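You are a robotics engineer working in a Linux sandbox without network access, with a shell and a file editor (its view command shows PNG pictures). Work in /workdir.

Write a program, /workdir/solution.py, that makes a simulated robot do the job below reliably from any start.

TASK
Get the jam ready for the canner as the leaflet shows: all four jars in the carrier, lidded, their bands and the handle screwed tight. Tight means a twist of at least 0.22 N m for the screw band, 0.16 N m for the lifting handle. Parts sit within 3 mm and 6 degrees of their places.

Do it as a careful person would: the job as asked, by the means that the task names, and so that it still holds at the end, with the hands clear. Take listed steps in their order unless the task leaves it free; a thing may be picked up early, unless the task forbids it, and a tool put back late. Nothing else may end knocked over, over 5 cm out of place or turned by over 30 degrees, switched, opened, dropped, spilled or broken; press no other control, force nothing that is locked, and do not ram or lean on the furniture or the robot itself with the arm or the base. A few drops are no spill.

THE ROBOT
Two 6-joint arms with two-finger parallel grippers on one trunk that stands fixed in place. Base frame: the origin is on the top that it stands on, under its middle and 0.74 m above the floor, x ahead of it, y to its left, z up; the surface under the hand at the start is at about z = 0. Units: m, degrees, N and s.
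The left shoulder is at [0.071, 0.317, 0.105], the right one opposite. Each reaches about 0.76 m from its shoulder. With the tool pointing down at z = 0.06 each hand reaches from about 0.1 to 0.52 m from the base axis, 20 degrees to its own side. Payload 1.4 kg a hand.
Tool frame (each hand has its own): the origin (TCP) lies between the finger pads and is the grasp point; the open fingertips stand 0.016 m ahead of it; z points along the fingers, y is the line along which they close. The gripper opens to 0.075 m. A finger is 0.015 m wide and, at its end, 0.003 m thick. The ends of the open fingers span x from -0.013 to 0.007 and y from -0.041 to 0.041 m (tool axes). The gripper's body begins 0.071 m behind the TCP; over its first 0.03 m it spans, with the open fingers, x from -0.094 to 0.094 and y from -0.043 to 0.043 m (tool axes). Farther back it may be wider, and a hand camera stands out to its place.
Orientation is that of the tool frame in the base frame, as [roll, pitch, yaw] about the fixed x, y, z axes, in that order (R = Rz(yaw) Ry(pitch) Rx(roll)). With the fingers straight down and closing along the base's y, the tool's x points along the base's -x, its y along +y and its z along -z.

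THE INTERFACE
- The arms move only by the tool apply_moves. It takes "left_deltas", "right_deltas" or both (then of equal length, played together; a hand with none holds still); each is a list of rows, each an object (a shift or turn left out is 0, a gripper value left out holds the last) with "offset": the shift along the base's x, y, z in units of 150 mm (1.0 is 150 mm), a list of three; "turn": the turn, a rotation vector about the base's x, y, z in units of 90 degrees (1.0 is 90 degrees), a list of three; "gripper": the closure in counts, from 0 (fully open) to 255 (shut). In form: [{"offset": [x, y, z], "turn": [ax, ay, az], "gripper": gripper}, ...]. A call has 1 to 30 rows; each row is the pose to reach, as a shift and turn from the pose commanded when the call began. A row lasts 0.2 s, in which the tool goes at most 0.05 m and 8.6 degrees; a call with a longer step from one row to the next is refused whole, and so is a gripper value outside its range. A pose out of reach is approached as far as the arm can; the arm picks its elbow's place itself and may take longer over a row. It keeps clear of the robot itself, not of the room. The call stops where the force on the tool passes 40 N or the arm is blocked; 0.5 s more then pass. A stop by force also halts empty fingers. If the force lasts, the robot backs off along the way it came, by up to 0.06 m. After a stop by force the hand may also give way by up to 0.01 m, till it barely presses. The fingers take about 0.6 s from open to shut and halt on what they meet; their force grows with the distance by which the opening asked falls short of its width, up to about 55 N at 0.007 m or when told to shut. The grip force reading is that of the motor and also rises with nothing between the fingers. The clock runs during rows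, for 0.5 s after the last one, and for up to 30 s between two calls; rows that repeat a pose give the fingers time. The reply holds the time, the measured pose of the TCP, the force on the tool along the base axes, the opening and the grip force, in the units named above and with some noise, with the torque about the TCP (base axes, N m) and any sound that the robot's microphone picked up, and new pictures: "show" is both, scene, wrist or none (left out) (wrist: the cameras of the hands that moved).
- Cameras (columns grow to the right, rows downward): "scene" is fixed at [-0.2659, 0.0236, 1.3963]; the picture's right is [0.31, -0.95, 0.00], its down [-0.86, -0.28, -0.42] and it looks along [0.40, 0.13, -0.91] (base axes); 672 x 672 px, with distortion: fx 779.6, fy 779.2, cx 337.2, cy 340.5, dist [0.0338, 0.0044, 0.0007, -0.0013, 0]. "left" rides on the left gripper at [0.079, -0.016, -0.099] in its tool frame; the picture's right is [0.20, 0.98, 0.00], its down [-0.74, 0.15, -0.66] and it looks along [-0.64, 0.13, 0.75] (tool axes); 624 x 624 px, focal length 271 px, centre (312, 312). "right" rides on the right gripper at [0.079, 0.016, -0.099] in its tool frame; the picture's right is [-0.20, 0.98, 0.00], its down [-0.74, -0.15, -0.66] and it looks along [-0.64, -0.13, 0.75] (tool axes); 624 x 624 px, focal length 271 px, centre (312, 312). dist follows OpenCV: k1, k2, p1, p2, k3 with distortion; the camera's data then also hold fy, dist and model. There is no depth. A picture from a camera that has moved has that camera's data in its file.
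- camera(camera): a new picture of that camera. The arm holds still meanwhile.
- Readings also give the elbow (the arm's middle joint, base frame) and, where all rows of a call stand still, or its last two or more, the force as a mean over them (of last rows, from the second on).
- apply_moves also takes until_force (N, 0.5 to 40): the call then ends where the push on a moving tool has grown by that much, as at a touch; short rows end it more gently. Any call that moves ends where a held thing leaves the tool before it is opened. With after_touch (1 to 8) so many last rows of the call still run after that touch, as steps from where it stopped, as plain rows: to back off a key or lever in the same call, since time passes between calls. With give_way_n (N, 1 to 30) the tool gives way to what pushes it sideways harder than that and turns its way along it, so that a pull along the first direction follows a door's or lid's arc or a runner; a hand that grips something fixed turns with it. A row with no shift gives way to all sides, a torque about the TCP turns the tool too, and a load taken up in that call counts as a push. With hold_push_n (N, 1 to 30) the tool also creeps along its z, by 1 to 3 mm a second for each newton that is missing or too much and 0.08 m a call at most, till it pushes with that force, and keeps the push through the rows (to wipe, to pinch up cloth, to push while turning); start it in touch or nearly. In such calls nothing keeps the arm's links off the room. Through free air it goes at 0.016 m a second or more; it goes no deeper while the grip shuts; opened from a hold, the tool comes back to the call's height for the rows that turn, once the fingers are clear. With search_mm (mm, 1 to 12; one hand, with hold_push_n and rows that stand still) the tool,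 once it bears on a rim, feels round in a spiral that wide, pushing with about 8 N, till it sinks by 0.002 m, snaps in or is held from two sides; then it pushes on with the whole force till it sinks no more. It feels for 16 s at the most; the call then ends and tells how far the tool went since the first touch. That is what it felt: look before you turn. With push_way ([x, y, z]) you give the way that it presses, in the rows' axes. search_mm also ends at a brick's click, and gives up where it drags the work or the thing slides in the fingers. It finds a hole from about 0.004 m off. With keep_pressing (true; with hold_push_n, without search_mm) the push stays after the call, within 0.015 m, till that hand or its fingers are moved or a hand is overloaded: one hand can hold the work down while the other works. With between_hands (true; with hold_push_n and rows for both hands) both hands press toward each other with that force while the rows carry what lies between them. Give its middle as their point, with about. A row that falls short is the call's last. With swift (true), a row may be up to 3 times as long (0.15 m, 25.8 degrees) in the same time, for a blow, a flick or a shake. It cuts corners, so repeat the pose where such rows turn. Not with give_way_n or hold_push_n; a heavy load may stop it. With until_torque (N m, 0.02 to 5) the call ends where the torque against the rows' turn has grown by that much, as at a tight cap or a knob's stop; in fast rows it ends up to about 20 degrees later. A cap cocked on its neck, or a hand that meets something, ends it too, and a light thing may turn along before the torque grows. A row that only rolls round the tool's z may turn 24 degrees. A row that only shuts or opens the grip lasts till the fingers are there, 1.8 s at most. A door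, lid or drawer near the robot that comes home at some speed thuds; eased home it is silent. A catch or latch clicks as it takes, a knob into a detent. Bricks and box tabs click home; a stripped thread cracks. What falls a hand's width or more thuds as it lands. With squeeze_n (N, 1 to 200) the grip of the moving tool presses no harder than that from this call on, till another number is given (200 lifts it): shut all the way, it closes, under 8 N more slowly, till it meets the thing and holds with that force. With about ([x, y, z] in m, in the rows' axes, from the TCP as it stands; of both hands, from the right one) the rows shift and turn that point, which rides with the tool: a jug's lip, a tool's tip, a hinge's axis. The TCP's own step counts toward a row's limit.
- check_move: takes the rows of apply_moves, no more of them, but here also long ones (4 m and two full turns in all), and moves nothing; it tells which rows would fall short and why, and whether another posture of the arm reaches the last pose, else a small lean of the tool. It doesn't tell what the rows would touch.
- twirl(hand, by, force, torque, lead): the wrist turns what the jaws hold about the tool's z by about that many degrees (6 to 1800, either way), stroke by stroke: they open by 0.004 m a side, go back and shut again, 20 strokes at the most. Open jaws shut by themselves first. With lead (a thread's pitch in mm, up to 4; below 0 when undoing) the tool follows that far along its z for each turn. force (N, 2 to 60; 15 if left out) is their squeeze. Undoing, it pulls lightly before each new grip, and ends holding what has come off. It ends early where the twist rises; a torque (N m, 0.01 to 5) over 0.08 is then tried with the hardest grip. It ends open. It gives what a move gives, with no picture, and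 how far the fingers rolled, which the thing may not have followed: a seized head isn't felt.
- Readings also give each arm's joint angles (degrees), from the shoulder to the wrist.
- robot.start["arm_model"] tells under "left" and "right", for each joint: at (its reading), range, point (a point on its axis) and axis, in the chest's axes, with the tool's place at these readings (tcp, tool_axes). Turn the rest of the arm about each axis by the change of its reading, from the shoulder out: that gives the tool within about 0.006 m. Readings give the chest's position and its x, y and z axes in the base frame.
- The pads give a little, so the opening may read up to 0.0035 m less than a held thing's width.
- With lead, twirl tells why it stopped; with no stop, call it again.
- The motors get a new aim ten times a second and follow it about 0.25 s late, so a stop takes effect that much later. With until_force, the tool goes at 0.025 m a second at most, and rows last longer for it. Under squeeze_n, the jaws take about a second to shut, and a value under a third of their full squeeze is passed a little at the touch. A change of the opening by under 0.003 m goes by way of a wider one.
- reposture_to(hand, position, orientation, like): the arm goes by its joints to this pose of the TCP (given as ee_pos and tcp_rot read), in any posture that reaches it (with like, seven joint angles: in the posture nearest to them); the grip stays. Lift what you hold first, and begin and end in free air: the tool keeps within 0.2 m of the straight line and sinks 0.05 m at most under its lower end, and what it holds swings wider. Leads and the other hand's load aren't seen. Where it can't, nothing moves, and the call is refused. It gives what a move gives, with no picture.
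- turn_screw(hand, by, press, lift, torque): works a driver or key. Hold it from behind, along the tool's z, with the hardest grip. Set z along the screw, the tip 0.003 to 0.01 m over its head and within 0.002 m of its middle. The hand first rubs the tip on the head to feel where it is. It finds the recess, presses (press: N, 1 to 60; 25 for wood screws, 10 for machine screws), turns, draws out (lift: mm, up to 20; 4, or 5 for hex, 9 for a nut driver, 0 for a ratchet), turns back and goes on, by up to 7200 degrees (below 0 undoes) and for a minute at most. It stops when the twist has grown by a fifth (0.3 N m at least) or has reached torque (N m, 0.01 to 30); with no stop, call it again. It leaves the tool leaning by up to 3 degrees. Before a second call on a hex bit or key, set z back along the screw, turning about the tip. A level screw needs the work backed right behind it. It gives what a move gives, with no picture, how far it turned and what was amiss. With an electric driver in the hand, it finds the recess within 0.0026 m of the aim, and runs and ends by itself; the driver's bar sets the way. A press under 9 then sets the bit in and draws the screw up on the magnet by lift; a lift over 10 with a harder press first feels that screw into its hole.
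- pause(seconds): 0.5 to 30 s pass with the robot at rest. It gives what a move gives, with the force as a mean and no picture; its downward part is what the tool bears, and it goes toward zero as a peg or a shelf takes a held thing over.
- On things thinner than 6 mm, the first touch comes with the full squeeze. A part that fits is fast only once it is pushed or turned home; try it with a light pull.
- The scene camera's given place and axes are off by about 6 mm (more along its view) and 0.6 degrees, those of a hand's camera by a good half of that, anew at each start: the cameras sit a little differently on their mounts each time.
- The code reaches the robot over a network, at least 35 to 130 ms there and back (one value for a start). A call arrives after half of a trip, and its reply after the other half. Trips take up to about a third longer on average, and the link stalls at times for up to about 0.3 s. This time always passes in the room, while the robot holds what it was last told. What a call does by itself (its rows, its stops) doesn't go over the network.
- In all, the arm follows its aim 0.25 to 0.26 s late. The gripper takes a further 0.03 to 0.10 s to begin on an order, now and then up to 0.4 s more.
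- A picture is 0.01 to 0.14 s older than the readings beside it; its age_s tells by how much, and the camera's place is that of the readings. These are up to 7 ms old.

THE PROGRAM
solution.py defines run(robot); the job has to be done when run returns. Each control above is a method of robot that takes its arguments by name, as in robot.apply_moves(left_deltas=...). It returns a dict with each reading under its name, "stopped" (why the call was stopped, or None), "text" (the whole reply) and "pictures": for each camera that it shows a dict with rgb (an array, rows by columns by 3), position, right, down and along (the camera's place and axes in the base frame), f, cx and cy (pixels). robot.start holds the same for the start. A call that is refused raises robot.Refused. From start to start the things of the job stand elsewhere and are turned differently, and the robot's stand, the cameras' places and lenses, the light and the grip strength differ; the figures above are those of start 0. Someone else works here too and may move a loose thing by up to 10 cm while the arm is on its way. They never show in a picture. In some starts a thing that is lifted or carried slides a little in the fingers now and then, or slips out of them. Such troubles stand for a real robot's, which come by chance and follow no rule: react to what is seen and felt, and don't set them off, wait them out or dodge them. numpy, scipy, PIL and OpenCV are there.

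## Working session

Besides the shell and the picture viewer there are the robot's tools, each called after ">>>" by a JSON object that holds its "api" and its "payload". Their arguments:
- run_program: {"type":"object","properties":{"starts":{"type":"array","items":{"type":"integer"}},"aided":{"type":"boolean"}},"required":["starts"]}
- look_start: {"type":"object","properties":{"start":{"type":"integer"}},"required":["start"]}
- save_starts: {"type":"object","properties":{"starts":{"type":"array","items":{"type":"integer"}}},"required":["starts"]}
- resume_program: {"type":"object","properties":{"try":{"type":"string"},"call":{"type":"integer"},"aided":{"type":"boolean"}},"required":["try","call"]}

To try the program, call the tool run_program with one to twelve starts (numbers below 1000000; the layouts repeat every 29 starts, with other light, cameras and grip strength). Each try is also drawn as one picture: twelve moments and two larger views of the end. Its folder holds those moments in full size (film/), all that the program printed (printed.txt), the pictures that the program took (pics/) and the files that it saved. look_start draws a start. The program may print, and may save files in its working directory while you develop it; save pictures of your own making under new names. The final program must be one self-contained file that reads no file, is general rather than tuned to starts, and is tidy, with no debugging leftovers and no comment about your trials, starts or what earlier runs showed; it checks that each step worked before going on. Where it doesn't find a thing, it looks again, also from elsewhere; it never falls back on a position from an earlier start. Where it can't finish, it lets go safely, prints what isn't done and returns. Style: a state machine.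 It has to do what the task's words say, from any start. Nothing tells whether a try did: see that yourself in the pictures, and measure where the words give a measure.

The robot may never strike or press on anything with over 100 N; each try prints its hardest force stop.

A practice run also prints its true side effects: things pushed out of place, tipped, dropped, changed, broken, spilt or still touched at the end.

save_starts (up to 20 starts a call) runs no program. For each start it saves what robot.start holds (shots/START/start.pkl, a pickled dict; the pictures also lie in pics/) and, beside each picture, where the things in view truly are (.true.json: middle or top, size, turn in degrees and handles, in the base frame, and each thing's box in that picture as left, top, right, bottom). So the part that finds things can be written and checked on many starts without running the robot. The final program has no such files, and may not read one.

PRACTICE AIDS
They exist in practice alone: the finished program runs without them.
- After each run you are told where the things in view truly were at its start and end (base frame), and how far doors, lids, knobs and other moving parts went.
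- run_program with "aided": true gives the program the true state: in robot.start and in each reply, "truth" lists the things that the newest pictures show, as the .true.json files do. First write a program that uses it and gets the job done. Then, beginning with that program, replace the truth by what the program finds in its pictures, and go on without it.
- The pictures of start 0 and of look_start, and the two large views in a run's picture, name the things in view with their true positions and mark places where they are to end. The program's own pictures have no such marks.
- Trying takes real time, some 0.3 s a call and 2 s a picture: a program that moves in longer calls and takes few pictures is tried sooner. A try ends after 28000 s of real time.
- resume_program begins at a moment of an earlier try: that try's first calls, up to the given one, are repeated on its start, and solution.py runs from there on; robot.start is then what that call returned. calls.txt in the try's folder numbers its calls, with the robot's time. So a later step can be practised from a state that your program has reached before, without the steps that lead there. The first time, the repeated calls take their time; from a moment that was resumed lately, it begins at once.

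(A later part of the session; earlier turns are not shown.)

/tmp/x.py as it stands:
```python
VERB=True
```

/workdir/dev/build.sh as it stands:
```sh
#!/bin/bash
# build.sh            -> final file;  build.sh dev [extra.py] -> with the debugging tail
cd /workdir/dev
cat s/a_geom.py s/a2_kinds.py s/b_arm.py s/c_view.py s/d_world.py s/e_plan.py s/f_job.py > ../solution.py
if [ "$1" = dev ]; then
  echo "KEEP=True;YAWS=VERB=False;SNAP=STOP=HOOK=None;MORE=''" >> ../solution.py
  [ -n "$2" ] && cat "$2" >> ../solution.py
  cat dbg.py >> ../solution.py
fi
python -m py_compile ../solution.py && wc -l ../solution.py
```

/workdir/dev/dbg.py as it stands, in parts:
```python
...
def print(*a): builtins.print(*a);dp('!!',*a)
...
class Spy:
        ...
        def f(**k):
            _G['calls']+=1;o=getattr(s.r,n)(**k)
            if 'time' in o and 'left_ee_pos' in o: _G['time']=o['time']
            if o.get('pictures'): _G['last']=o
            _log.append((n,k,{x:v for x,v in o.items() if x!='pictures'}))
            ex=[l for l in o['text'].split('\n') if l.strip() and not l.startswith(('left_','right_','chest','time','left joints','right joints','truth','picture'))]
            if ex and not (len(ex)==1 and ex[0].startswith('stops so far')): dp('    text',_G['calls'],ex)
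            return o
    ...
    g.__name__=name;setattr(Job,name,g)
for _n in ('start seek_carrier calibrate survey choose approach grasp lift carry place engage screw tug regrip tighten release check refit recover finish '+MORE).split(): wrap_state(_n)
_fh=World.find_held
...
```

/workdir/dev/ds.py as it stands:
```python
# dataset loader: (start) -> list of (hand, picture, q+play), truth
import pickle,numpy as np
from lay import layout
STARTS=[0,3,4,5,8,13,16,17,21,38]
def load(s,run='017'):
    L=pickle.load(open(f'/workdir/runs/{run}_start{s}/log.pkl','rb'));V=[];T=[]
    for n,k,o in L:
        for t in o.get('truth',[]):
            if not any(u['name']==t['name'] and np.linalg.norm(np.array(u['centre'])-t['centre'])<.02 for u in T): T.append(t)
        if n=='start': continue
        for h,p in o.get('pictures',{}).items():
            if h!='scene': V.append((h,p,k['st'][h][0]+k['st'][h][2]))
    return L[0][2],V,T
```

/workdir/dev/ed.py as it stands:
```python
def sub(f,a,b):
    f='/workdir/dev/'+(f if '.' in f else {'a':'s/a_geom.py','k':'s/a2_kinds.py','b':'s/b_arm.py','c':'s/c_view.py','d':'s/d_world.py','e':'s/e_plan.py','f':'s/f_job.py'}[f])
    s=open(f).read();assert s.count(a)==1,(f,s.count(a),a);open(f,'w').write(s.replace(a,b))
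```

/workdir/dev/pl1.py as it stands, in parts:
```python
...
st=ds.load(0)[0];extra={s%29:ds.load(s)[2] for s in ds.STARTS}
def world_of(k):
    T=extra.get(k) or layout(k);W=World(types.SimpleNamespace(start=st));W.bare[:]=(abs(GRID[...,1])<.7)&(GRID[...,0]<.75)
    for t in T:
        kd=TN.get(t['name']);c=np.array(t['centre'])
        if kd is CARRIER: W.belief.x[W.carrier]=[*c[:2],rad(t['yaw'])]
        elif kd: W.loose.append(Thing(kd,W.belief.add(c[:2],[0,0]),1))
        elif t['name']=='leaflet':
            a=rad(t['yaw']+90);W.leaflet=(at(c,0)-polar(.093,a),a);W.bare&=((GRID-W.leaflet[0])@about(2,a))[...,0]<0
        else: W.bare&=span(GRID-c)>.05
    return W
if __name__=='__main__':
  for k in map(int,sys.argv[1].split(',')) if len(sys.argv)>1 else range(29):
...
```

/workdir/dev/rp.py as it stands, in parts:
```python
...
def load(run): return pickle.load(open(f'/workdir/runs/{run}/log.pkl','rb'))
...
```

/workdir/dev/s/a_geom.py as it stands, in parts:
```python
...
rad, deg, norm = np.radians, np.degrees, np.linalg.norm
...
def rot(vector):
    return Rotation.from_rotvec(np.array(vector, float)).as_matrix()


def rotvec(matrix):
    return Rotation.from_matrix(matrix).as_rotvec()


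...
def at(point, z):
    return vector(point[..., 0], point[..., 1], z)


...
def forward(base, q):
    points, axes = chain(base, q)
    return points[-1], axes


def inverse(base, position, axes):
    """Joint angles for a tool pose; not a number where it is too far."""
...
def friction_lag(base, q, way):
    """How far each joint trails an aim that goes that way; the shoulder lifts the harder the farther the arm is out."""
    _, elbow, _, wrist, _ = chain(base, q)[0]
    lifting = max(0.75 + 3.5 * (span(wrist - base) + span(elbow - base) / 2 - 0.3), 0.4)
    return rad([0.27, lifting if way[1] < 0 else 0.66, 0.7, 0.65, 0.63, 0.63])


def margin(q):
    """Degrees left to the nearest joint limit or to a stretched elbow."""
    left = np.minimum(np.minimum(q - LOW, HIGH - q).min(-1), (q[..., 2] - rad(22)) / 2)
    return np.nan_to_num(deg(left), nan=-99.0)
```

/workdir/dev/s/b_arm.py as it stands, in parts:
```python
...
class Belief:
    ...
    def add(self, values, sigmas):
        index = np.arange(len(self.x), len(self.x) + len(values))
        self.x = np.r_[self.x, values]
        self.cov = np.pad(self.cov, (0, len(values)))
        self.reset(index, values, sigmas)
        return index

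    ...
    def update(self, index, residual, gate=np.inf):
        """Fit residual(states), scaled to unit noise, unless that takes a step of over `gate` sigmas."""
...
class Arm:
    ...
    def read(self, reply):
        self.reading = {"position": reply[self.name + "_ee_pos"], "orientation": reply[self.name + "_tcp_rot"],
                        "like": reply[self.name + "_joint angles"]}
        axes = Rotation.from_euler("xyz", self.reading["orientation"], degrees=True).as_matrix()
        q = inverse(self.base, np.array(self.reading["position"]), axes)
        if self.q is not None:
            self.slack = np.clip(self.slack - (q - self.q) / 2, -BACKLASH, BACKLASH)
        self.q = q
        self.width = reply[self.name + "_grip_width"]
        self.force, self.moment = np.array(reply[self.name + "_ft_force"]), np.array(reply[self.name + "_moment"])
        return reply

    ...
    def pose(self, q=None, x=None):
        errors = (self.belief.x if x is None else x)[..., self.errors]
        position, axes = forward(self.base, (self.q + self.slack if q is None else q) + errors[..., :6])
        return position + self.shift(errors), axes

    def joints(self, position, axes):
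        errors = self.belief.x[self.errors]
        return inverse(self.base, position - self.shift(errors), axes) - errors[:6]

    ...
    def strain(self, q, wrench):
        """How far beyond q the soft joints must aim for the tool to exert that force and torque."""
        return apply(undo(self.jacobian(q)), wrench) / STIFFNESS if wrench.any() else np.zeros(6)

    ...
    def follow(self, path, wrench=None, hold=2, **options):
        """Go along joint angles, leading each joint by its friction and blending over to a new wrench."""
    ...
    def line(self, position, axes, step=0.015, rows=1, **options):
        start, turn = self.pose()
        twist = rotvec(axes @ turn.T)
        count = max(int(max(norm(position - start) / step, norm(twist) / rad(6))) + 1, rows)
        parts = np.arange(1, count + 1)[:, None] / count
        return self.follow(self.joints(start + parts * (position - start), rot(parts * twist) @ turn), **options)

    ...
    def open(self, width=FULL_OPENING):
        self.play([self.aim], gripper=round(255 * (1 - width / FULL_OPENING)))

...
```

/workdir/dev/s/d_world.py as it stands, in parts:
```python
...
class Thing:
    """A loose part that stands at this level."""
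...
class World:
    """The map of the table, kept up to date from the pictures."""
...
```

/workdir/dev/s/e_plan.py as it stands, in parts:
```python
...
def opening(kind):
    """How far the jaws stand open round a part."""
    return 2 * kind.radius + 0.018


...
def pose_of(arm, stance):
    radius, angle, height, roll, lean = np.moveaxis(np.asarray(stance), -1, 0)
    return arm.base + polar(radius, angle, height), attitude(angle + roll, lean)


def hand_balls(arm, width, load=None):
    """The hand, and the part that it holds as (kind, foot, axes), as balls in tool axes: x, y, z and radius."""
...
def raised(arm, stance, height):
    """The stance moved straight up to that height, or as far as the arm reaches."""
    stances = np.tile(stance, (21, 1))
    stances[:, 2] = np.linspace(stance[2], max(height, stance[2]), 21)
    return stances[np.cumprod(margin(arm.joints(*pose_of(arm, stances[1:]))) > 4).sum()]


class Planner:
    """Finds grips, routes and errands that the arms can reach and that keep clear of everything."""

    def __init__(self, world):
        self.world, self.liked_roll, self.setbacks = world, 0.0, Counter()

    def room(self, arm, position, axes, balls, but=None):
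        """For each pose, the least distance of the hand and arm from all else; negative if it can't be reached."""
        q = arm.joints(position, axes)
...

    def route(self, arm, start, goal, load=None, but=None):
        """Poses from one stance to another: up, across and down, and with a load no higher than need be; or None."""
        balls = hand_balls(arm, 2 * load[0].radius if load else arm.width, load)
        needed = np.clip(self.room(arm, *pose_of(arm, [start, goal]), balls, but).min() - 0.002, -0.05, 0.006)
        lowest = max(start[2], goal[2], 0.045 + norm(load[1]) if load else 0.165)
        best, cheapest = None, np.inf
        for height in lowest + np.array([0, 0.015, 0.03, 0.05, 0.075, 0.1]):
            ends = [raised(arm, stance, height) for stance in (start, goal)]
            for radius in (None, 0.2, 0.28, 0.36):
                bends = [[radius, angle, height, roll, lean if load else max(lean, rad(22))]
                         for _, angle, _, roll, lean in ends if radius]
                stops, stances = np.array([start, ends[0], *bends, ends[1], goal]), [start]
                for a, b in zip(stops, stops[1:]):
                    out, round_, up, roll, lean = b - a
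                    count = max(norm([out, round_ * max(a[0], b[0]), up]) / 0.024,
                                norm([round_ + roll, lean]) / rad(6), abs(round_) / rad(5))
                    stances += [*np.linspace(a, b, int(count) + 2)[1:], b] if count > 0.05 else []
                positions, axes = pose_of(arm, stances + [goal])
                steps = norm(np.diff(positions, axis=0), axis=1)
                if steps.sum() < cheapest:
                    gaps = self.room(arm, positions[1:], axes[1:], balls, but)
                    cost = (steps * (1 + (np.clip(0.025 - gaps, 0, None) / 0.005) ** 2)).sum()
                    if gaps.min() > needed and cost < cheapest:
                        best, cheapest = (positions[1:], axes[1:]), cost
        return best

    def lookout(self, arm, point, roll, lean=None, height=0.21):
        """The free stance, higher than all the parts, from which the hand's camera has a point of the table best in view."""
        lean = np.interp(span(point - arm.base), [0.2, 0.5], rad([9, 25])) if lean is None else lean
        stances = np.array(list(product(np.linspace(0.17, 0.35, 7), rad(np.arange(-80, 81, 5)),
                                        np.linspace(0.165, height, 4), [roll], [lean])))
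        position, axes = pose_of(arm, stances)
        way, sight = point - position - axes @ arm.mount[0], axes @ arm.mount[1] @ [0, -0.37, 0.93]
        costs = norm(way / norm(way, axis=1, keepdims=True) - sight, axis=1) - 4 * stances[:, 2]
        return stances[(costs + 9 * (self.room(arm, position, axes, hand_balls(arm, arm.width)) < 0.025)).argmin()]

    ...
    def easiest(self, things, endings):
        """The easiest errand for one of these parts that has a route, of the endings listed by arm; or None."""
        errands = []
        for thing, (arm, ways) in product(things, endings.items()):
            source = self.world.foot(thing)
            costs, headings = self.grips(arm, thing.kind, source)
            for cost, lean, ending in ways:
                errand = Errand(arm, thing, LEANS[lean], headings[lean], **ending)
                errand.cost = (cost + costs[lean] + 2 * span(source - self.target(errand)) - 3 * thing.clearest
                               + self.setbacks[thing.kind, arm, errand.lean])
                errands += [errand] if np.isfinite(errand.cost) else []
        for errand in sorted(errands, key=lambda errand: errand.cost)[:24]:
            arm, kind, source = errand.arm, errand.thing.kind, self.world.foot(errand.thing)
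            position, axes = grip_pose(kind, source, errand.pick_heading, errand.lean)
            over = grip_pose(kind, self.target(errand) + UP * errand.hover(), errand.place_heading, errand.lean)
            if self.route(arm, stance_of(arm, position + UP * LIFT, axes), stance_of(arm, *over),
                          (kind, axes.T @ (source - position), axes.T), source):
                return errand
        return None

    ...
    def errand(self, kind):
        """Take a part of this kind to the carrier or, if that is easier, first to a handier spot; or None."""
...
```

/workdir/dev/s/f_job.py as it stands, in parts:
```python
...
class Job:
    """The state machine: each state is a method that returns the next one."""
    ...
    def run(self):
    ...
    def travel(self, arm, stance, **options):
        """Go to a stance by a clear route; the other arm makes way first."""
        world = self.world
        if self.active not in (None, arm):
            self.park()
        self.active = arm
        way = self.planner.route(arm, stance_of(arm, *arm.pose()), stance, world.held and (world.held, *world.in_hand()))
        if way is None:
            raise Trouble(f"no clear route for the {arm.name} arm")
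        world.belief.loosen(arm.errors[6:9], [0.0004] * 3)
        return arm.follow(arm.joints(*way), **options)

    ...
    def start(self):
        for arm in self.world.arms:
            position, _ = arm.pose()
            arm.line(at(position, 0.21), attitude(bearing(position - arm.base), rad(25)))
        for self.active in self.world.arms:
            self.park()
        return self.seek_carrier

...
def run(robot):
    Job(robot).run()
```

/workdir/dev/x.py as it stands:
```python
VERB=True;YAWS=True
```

```bash
cd /workdir/dev; cat lib.py; cat > mock.py <<'EOF'
# flow test of the state machine on an ideal fake robot, perception stubbed, with injected stops
import sys,random,collections
sys.argv,ARGS=sys.argv[:1],sys.argv[1:]
exec(open('pl1.py').read().split("if __name__")[0]);exec(open('s/f_job.py').read())
class Fake:
    class Refused(Exception): pass
    def __init__(s,p):
        s.start=st;s.p=p;s.n=0;s.w={h:.075 for h in('left','right')}
        s.pose={h:(np.array(st[h+'_ee_pos']),Rotation.from_euler('xyz',st[h+'_tcp_rot'],degrees=True).as_matrix()) for h in('left','right')}
        s.cmd=dict(s.pose)
    def reply(s,stop=None):
        o=dict(st);o.update(stopped=stop,text='');e=s.job.errand
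        for h,(p,R) in s.pose.items():
            o[h+'_ee_pos']=list(p);o[h+'_tcp_rot']=list(Rotation.from_matrix(R).as_euler('xyz',degrees=True));o[h+'_grip_width']=s.w[h]
            o[h+'_moment']=[0,0,.33 if e and e.thing.kind.thread and e.turned>e.thing.kind.thread.free_run+1 else .05];o[h+'_ft_force']=[0,0,30]
        return o
    def reposture_to(s,hand,**k): s.cmd[hand]=s.pose[hand];return s.reply()
    def apply_moves(s,show='none',squeeze_n=None,**k):
        (h,rows),=k.items();h=h.split('_')[0];s.n+=1;p,R=s.cmd[h];assert len(rows)<=30;lp,lR=p,R
        for r in rows:
            P,RR=p+np.array(r['offset'])*.15,rot(np.array(r['turn'])*rad(90))@R
            if norm(P-lp)>.05 or norm(rotvec(RR@lR.T))>rad(8.6): raise s.Refused('step')
            lp,lR=P,RR
            if 'gripper' in r: s.w[h]=max(.075*(1-r['gripper']/255),2*s.job.errand.thing.kind.radius-.001 if r['gripper']==255 else 0)
        s.cmd[h]=lp,lR;a=[a for a in s.job.world.arms if a.name==h][0];q=inverse(a.base,lp,lR)-a.strain(a.q,a.wrench);d=q-a.q
        s.pose[h]=forward(a.base,a.q+np.sign(d)*np.maximum(abs(d)-friction_lag(a.base,q,d),0))
        if random.random()<s.p:
            if random.random()<.15 and s.job.world.held and not s.job.errand.turned:
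                s.w[h]=0;W=s.job.world;W.loose.append(s.job.errand.thing)
            return s.reply('force')
        return s.reply()
class V:
    def __init__(s,arm,pic): pass
    def shows(s,k,f): return True
    def crooked(s,k,f): return random.random()<PC
View=V
def fc(s,v): s.carrier_seen_in=s.dots_seen_in=v
def mt(s,v):
    for t in s.loose: t.seen_in=v
World.find_carrier=fc;World.map_table=mt;World.find_held=lambda s,v:True;World.find_leaflet=lambda s:None
_rel=Job.release
def release(s):
    e=s.errand
    if e.seat is None: s.world.loose.append(Thing(e.thing.kind,s.world.belief.add(e.spot[:2],[0,0])))
    return _rel(s)
Job.release=release
k,p,PC=int(ARGS[0]),float(ARGS[1]),float(ARGS[2]);random.seed(int(ARGS[3]) if len(ARGS)>3 else 0)
r=Fake(p);j=Job(r);j.world=world_of(k);j.planner.world=j.world;r.job=j;C=collections.Counter()
for n in 'choose approach grasp lift carry place engage screw tug regrip tighten release check refit recover finish'.split():
    def w(n,f=getattr(Job,n)):
        def g(s):
            C[n]+=1
            if n=='tug': s.errand.caught=s.errand.caught or random.random()<.6
            return f(s)
        g.__name__=n;setattr(Job,n,g)
    w(n)
j.run();print(r.n,dict(C))
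EOF
(time python mock.py 0 0 0) 2>&1 | tail -20 & (python mock.py 19 0.04 0.5 2>&1 | tail -50); wait
```

```text
import glob,os
for f in sorted(glob.glob('/workdir/dev/s/*.py'),key=lambda f:os.path.basename(f).replace('a_geom','a0')): exec(compile(open(f).read(),f,'exec'))
np.set_printoptions(precision=2,suppress=True,linewidth=190)
TN={'jar carrier':CARRIER,'jam jar':JAR,'jar lid':LID,'screw band':BAND,'lifting handle':HANDLE}
Traceback (most recent call last):
  File "/workdir/dev/mock.py", line 57, in <module>
    j.run();print(r.n,dict(C))
    ~~~~~^^
  File "<string>", line 19, in run
  File "<string>", line 94, in start
  File "/workdir/dev/s/b_arm.py", line 146, in line
    return self.follow(self.joints(start + parts * (position - start), rot(parts * twist) @ turn), **options)
           ~~~~~~~~~~~^^^^^^^^^^^^^^^^^^^^^^^^^^^^^^^^^^^^^^^^^^^^^^^^^^^^^^^^^^^^^^^^^^^^^^^^^^^^^^^^^^^^^^^
  File "/workdir/dev/s/b_arm.py", line 139, in follow
    return self.play(aims[1:] + aims[-1:] * hold, **options)
           ~~~~~~~~~^^^^^^^^^^^^^^^^^^^^^^^^^^^^^^^^^^^^^^^^
  File "/workdir/dev/s/b_arm.py", line 109, in play
    reply = self.read(self.robot.apply_moves(**{self.name + "_deltas": rows}, **options,
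                      ^^^^^^^^^^^^^^^^^^^^^^
AttributeError: 'types.SimpleNamespace' object has no attribute 'apply_moves'
Traceback (most recent call last):
  File "/workdir/dev/mock.py", line 57, in <module>
    j.run();print(r.n,dict(C))
    ~~~~~^^
  File "<string>", line 19, in run
  File "<string>", line 94, in start
  File "/workdir/dev/s/b_arm.py", line 146, in line
    return self.follow(self.joints(start + parts * (position - start), rot(parts * twist) @ turn), **options)
           ~~~~~~~~~~~^^^^^^^^^^^^^^^^^^^^^^^^^^^^^^^^^^^^^^^^^^^^^^^^^^^^^^^^^^^^^^^^^^^^^^^^^^^^^^^^^^^^^^^
  File "/workdir/dev/s/b_arm.py", line 139, in follow
    return self.play(aims[1:] + aims[-1:] * hold, **options)
           ~~~~~~~~~^^^^^^^^^^^^^^^^^^^^^^^^^^^^^^^^^^^^^^^^
  File "/workdir/dev/s/b_arm.py", line 109, in play
    reply = self.read(self.robot.apply_moves(**{self.name + "_deltas": rows}, **options,
                      ^^^^^^^^^^^^^^^^^^^^^^
AttributeError: 'types.SimpleNamespace' object has no attribute 'apply_moves'

real	0m1.641s
user	0m0.906s
sys	0m0.418s
```

```bash
cd /workdir/dev; sed -i 's/r.job=j;C=/r.job=j\nfor a in j.world.arms: a.robot=r\nC=/' mock.py; (time python mock.py 0 0 0) > /tmp/m1 2>&1 & (python mock.py 19 0.04 0.5 2>&1 | tail -50); wait; tail /tmp/m1
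```

```text
survey: the right arm was stopped: force
No jar is in sight and within reach.
Not in place: 4 jar(s), 4 lid(s), 4 band(s), 1 handle(s)
38 {'recover': 1, 'choose': 1, 'finish': 1}
No jar is in sight and within reach.
Not in place: 4 jar(s), 4 lid(s), 4 band(s), 1 handle(s)
36 {'choose': 1, 'finish': 1}

real	0m4.176s
user	0m3.444s
sys	0m0.595s
```

```bash
cd /workdir/dev; sed -i 's/\[0,0\]),1))/[0,0]),clearest=1))/' pl1.py; (time python mock.py 0 0 0) > /tmp/m1 2>&1 & (python mock.py 19 0.04 0.5 2>&1 | tail -50); wait; tail /tmp/m1
```

```text
survey: the right arm was stopped: force
approach: the right arm was stopped: force
place: the right arm was stopped: force
release: the right arm was stopped: force
grasp: the right arm was stopped: force
grasp: the right arm was stopped: force
carry: the right arm was stopped: force
grasp: the right arm was stopped: force
approach: no clear route for the right arm
recover: no clear route for the right arm
recover: the right arm was stopped: force
approach: no clear route for the right arm
recover: no clear route for the right arm
approach: no clear route for the right arm
recover: no clear route for the right arm
approach: no clear route for the right arm
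recover: no clear route for the right arm
approach: no clear route for the right arm
recover: no clear route for the right arm
approach: no clear route for the right arm
recover: no clear route for the right arm
approach: the right arm was stopped: force
recover: no clear route for the right arm
approach: no clear route for the right arm
recover: no clear route for the right arm
approach: no clear route for the right arm
recover: no clear route for the right arm
approach: no clear route for the right arm
recover: no clear route for the right arm
approach: no clear route for the right arm
recover: the right arm was stopped: force
finish: no clear route for the right arm
finish: no clear route for the right arm
finish: no clear route for the right arm
finish: no clear route for the right arm
finish: no clear route for the right arm
finish: no clear route for the right arm
finish: no clear route for the right arm
Not in place: 4 band(s), 1 handle(s)
259 {'recover': 37, 'choose': 24, 'approach': 24, 'grasp': 12, 'lift': 9, 'carry': 11, 'place': 10, 'release': 9, 'check': 8, 'finish': 7}
tug: the handle's thread hasn't caught
The jam is ready for the canner.
499 {'choose': 16, 'approach': 15, 'grasp': 15, 'lift': 15, 'carry': 16, 'place': 16, 'release': 15, 'check': 15, 'engage': 6, 'screw': 22, 'tug': 19, 'regrip': 18, 'tighten': 5, 'recover': 1, 'finish': 1}

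real	0m40.329s
user	0m35.853s
sys	0m4.117s
```

```bash
cd /workdir/dev; cat > /tmp/hk.py <<'EOF'
_r=Planner.route
def _r2(s,arm,start,goal,load=None,but=None):
    w=_r(s,arm,start,goal,load,but)
    if w is None and but is None:
        b=hand_balls(arm,arm.width,load);print('NOROUTE',start,goal,arm.width,s.room(arm,*pose_of(arm,[start,goal]),b),margin(arm.q),raised(arm,start,.2),deg(arm.q));sys.exit()
    return w
Planner.route=_r2
EOF
sed 's#^j.run()#exec(open("/tmp/hk.py").read());j.run()#' mock.py > /tmp/mock2.py; python /tmp/mock2.py 19 0.04 0.5 2>&1 | tail -3
```

```text
    ~~~~^^^^^^^^^^^^^^^^^^^^^^^^^^^^^^^^^^^^^^^^^^^^^^^
  File "<string>", line 3, in <module>
ModuleNotFoundError: No module named 'ds'
```

```bash
cd /workdir/dev; PYTHONPATH=. python /tmp/mock2.py 19 0.04 0.5 2>&1 | tail -3
```

```text
  File "/workdir/dev/s/a_geom.py", line 11, in <module>
    import cv2
ModuleNotFoundError: No module named 'cv2'
```

```bash
cd /workdir/dev; cp /tmp/mock2.py mock2.py; python mock2.py 19 0.04 0.5 2>&1 | tail -3
```

```text
carry: the right arm was stopped: force
grasp: the right arm was stopped: force
NOROUTE [ 0.3   0.57  0.12 -1.73 -0.42] [ 0.33 -0.73  0.17 -0.88  0.26] 0.06970588235294117 [0.02 0.11] 14.739621696717006 [ 0.3   0.57  0.17 -1.73 -0.42] [ 12.08   8.7  103.05  73.26  23.54 -77.49]
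```

```bash
cd /workdir/dev; python - <<'EOF'
from ed import sub
s=open('s/e_plan.py').read()
i=s.index('    def route(self');j=s.index('    def lookout(self')
s=s[:i]+'''    def route(self, arm, start, goal, load=None, but=None):
        """Joint angles from one stance to another: up, across and down, and with a load no higher than need be; or None.

        Where the wrist can't keep a level line of closing all the way, an empty hand goes across by its joints.
        """
        balls = hand_balls(arm, 2 * load[0].radius if load else arm.width, load)
        needed = np.clip(self.room(arm, *pose_of(arm, [start, goal]), balls, but).min() - 0.002, -0.05, 0.006)
        lowest = max(start[2], goal[2], 0.045 + norm(load[1]) if load else 0.165)
        best, cheapest = None, np.inf
        for by_joints, height in product([False] if load else [False, True], lowest + np.array([0, 0.015, 0.03, 0.05, 0.075, 0.1])):
            ends = [raised(arm, stance, height) for stance in (start, goal)]
            for radius in (None, 0.2, 0.28, 0.36):
                bends = [[radius, angle, height, 0 if by_joints else roll, lean if load else max(lean, rad(22))]
                         for _, angle, _, roll, lean in ends if radius]
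                stops = np.array([ends[0], *bends, ends[1]])
                across = [leg(arm, a, b, by_joints) for a, b in zip(stops, stops[1:])]
                path = np.vstack([leg(arm, start, ends[0]), *across, leg(arm, ends[1], goal), arm.joints(*pose_of(arm, goal))])
                positions, axes = arm.pose(path)
                steps = norm(np.diff(positions, axis=0, prepend=[pose_of(arm, start)[0]]), axis=1)
                if steps.sum() + by_joints < cheapest:
                    gaps = self.room(arm, positions, axes, balls, but)
                    cost = (steps * (1 + (np.clip(0.025 - gaps, 0, None) / 0.005) ** 2)).sum() + by_joints
                    sinks = arm.pose(np.vstack(across))[0][:, 2].min(initial=1) < stops[:, 2].min() - 0.015
                    if gaps.min() > needed and not sinks and cost < cheapest:
                        best, cheapest = path, cost
        return best

'''+s[j:]
open('s/e_plan.py','w').write(s)
sub('e','''class Planner:''','''def leg(arm, start, goal, by_joints=False):
    """Joint angles on the way from one stance to another, the last twice so that the corner isn't cut."""
    out, round_, up, roll, lean = goal - start
    count = max(norm([out, round_ * max(start[0], goal[0]), up]) / 0.024, norm([round_ + roll, lean]) / rad(6), abs(round_) / rad(5))
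    parts = np.r_[np.linspace(0, 1, int(count) + 2)[1:], 1][:, None] if count > 0.05 else np.zeros((0, 1))
    if by_joints:
        first, last = arm.joints(*pose_of(arm, [start, goal]))
        return first + parts * (last - first)
    return arm.joints(*pose_of(arm, start + parts * (goal - start)))


class Planner:''')
sub('e','''                          (kind, axes.T @ (source - position), axes.T), source):''','''                          (kind, axes.T @ (source - position), axes.T), source) is not None:''')
sub('f','arm.follow(arm.joints(*way), **options)','arm.follow(way, **options)')
EOF
(python mock.py 19 0.04 0.5 2>&1 | tail -40) > /tmp/m1 & (python mock.py 3 0.03 0.6 1 2>&1 | tail -40); wait; cat /tmp/m1
```

```text
calibrate: the left arm was stopped: force
approach: the left arm was stopped: force
approach: the left arm was stopped: force
approach: the left arm was stopped: force
grasp: the left arm was stopped: force
grasp: the left arm was stopped: force
approach: the left arm was stopped: force
approach: the left arm was stopped: force
grasp: the left arm was stopped: force
release: the left arm was stopped: force
survey: the left arm was stopped: force
survey: the left arm was stopped: force
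survey: the right arm was stopped: force
grasp: the left arm was stopped: force
check: the left arm was stopped: force
survey: the left arm was stopped: force
approach: the left arm was stopped: force
place: the left arm was stopped: force
No lid is in sight and within reach.
Not in place: 2 lid(s), 4 band(s), 1 handle(s)
416 {'recover': 18, 'choose': 26, 'approach': 19, 'grasp': 13, 'lift': 9, 'carry': 10, 'place': 10, 'release': 9, 'check': 8, 'finish': 1}
survey: the right arm was stopped: force
approach: the right arm was stopped: force
place: the right arm was stopped: force
release: the right arm was stopped: force
grasp: the right arm was stopped: force
grasp: the right arm was stopped: force
carry: the right arm was stopped: force
grasp: the right arm was stopped: force
approach: the right arm was stopped: force
regrip: the right arm was stopped: force
tighten: the right arm was stopped: force
screw: the right arm was stopped: force
screw: the right arm was stopped: force
tighten: the right arm was stopped: force
regrip: the right arm was stopped: force
lift: the right arm was stopped: force
regrip: the right arm was stopped: force
screw: the right arm was stopped: force
tug: the handle's thread hasn't caught
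tug: the handle's thread hasn't caught
place: the right arm was stopped: force
carry: the right arm was stopped: force
place: the right arm was stopped: force
recover: the right arm was stopped: force
check: the right arm was stopped: force
recover: the right arm was stopped: force
tug: the handle's thread hasn't caught
engage: the right arm was stopped: force
screw: the right arm was stopped: force
regrip: the right arm was stopped: force
Not in place: 1 handle(s)
543 {'recover': 30, 'choose': 21, 'approach': 21, 'grasp': 19, 'lift': 16, 'carry': 24, 'place': 22, 'release': 14, 'check': 13, 'engage': 9, 'screw': 19, 'tug': 20, 'regrip': 17, 'tighten': 6, 'finish': 1}
```

```bash
cd /workdir/dev; python - <<'EOF'
from ed import sub
sub('e','''    twists: list''','''    let_go: bool = False
    twists: list''')
sub('f','''        arm = self.errand.arm
        arm.line(*arm.pose(), rows=2, wrench=np.zeros(6))
        arm.open(opening(self.world.held))
        self.world.held = None
        return self.check
''','''        errand, arm = self.errand, self.errand.arm
        errand.let_go, self.world.held = True, None
        arm.line(*arm.pose(), rows=2, wrench=np.zeros(6))
        arm.open(opening(errand.thing.kind))
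        return self.check
''')
sub('f','errand.pick_heading, errand.twists = errand.place_heading, []','errand.pick_heading, errand.twists, errand.let_go = errand.place_heading, [], False')
sub('f','''        arm.wrench, world.held, self.errand = np.zeros(6), None, None
        arm.open(max(opening(kind), arm.width))
        below = at(arm.pose()[0], 0)
''','''        arm.wrench, world.held = np.zeros(6), None
        arm.open(opening(kind))
        if errand.let_go and hopeful:
            return self.check
        self.errand, below = None, at(arm.pose()[0], 0)
''')
EOF
python mock.py 3 0.03 0.6 1 2>&1 | tail -4; ./build.sh dev x.py
```

```text
tighten: the left arm was stopped: force
release: the left arm was stopped: force
Not in place: 1 band(s), 1 handle(s)
480 {'recover': 22, 'choose': 27, 'approach': 27, 'grasp': 19, 'lift': 15, 'carry': 18, 'place': 16, 'release': 15, 'check': 14, 'engage': 4, 'screw': 12, 'tug': 11, 'regrip': 12, 'tighten': 7, 'finish': 1}
1518 ../solution.py
```

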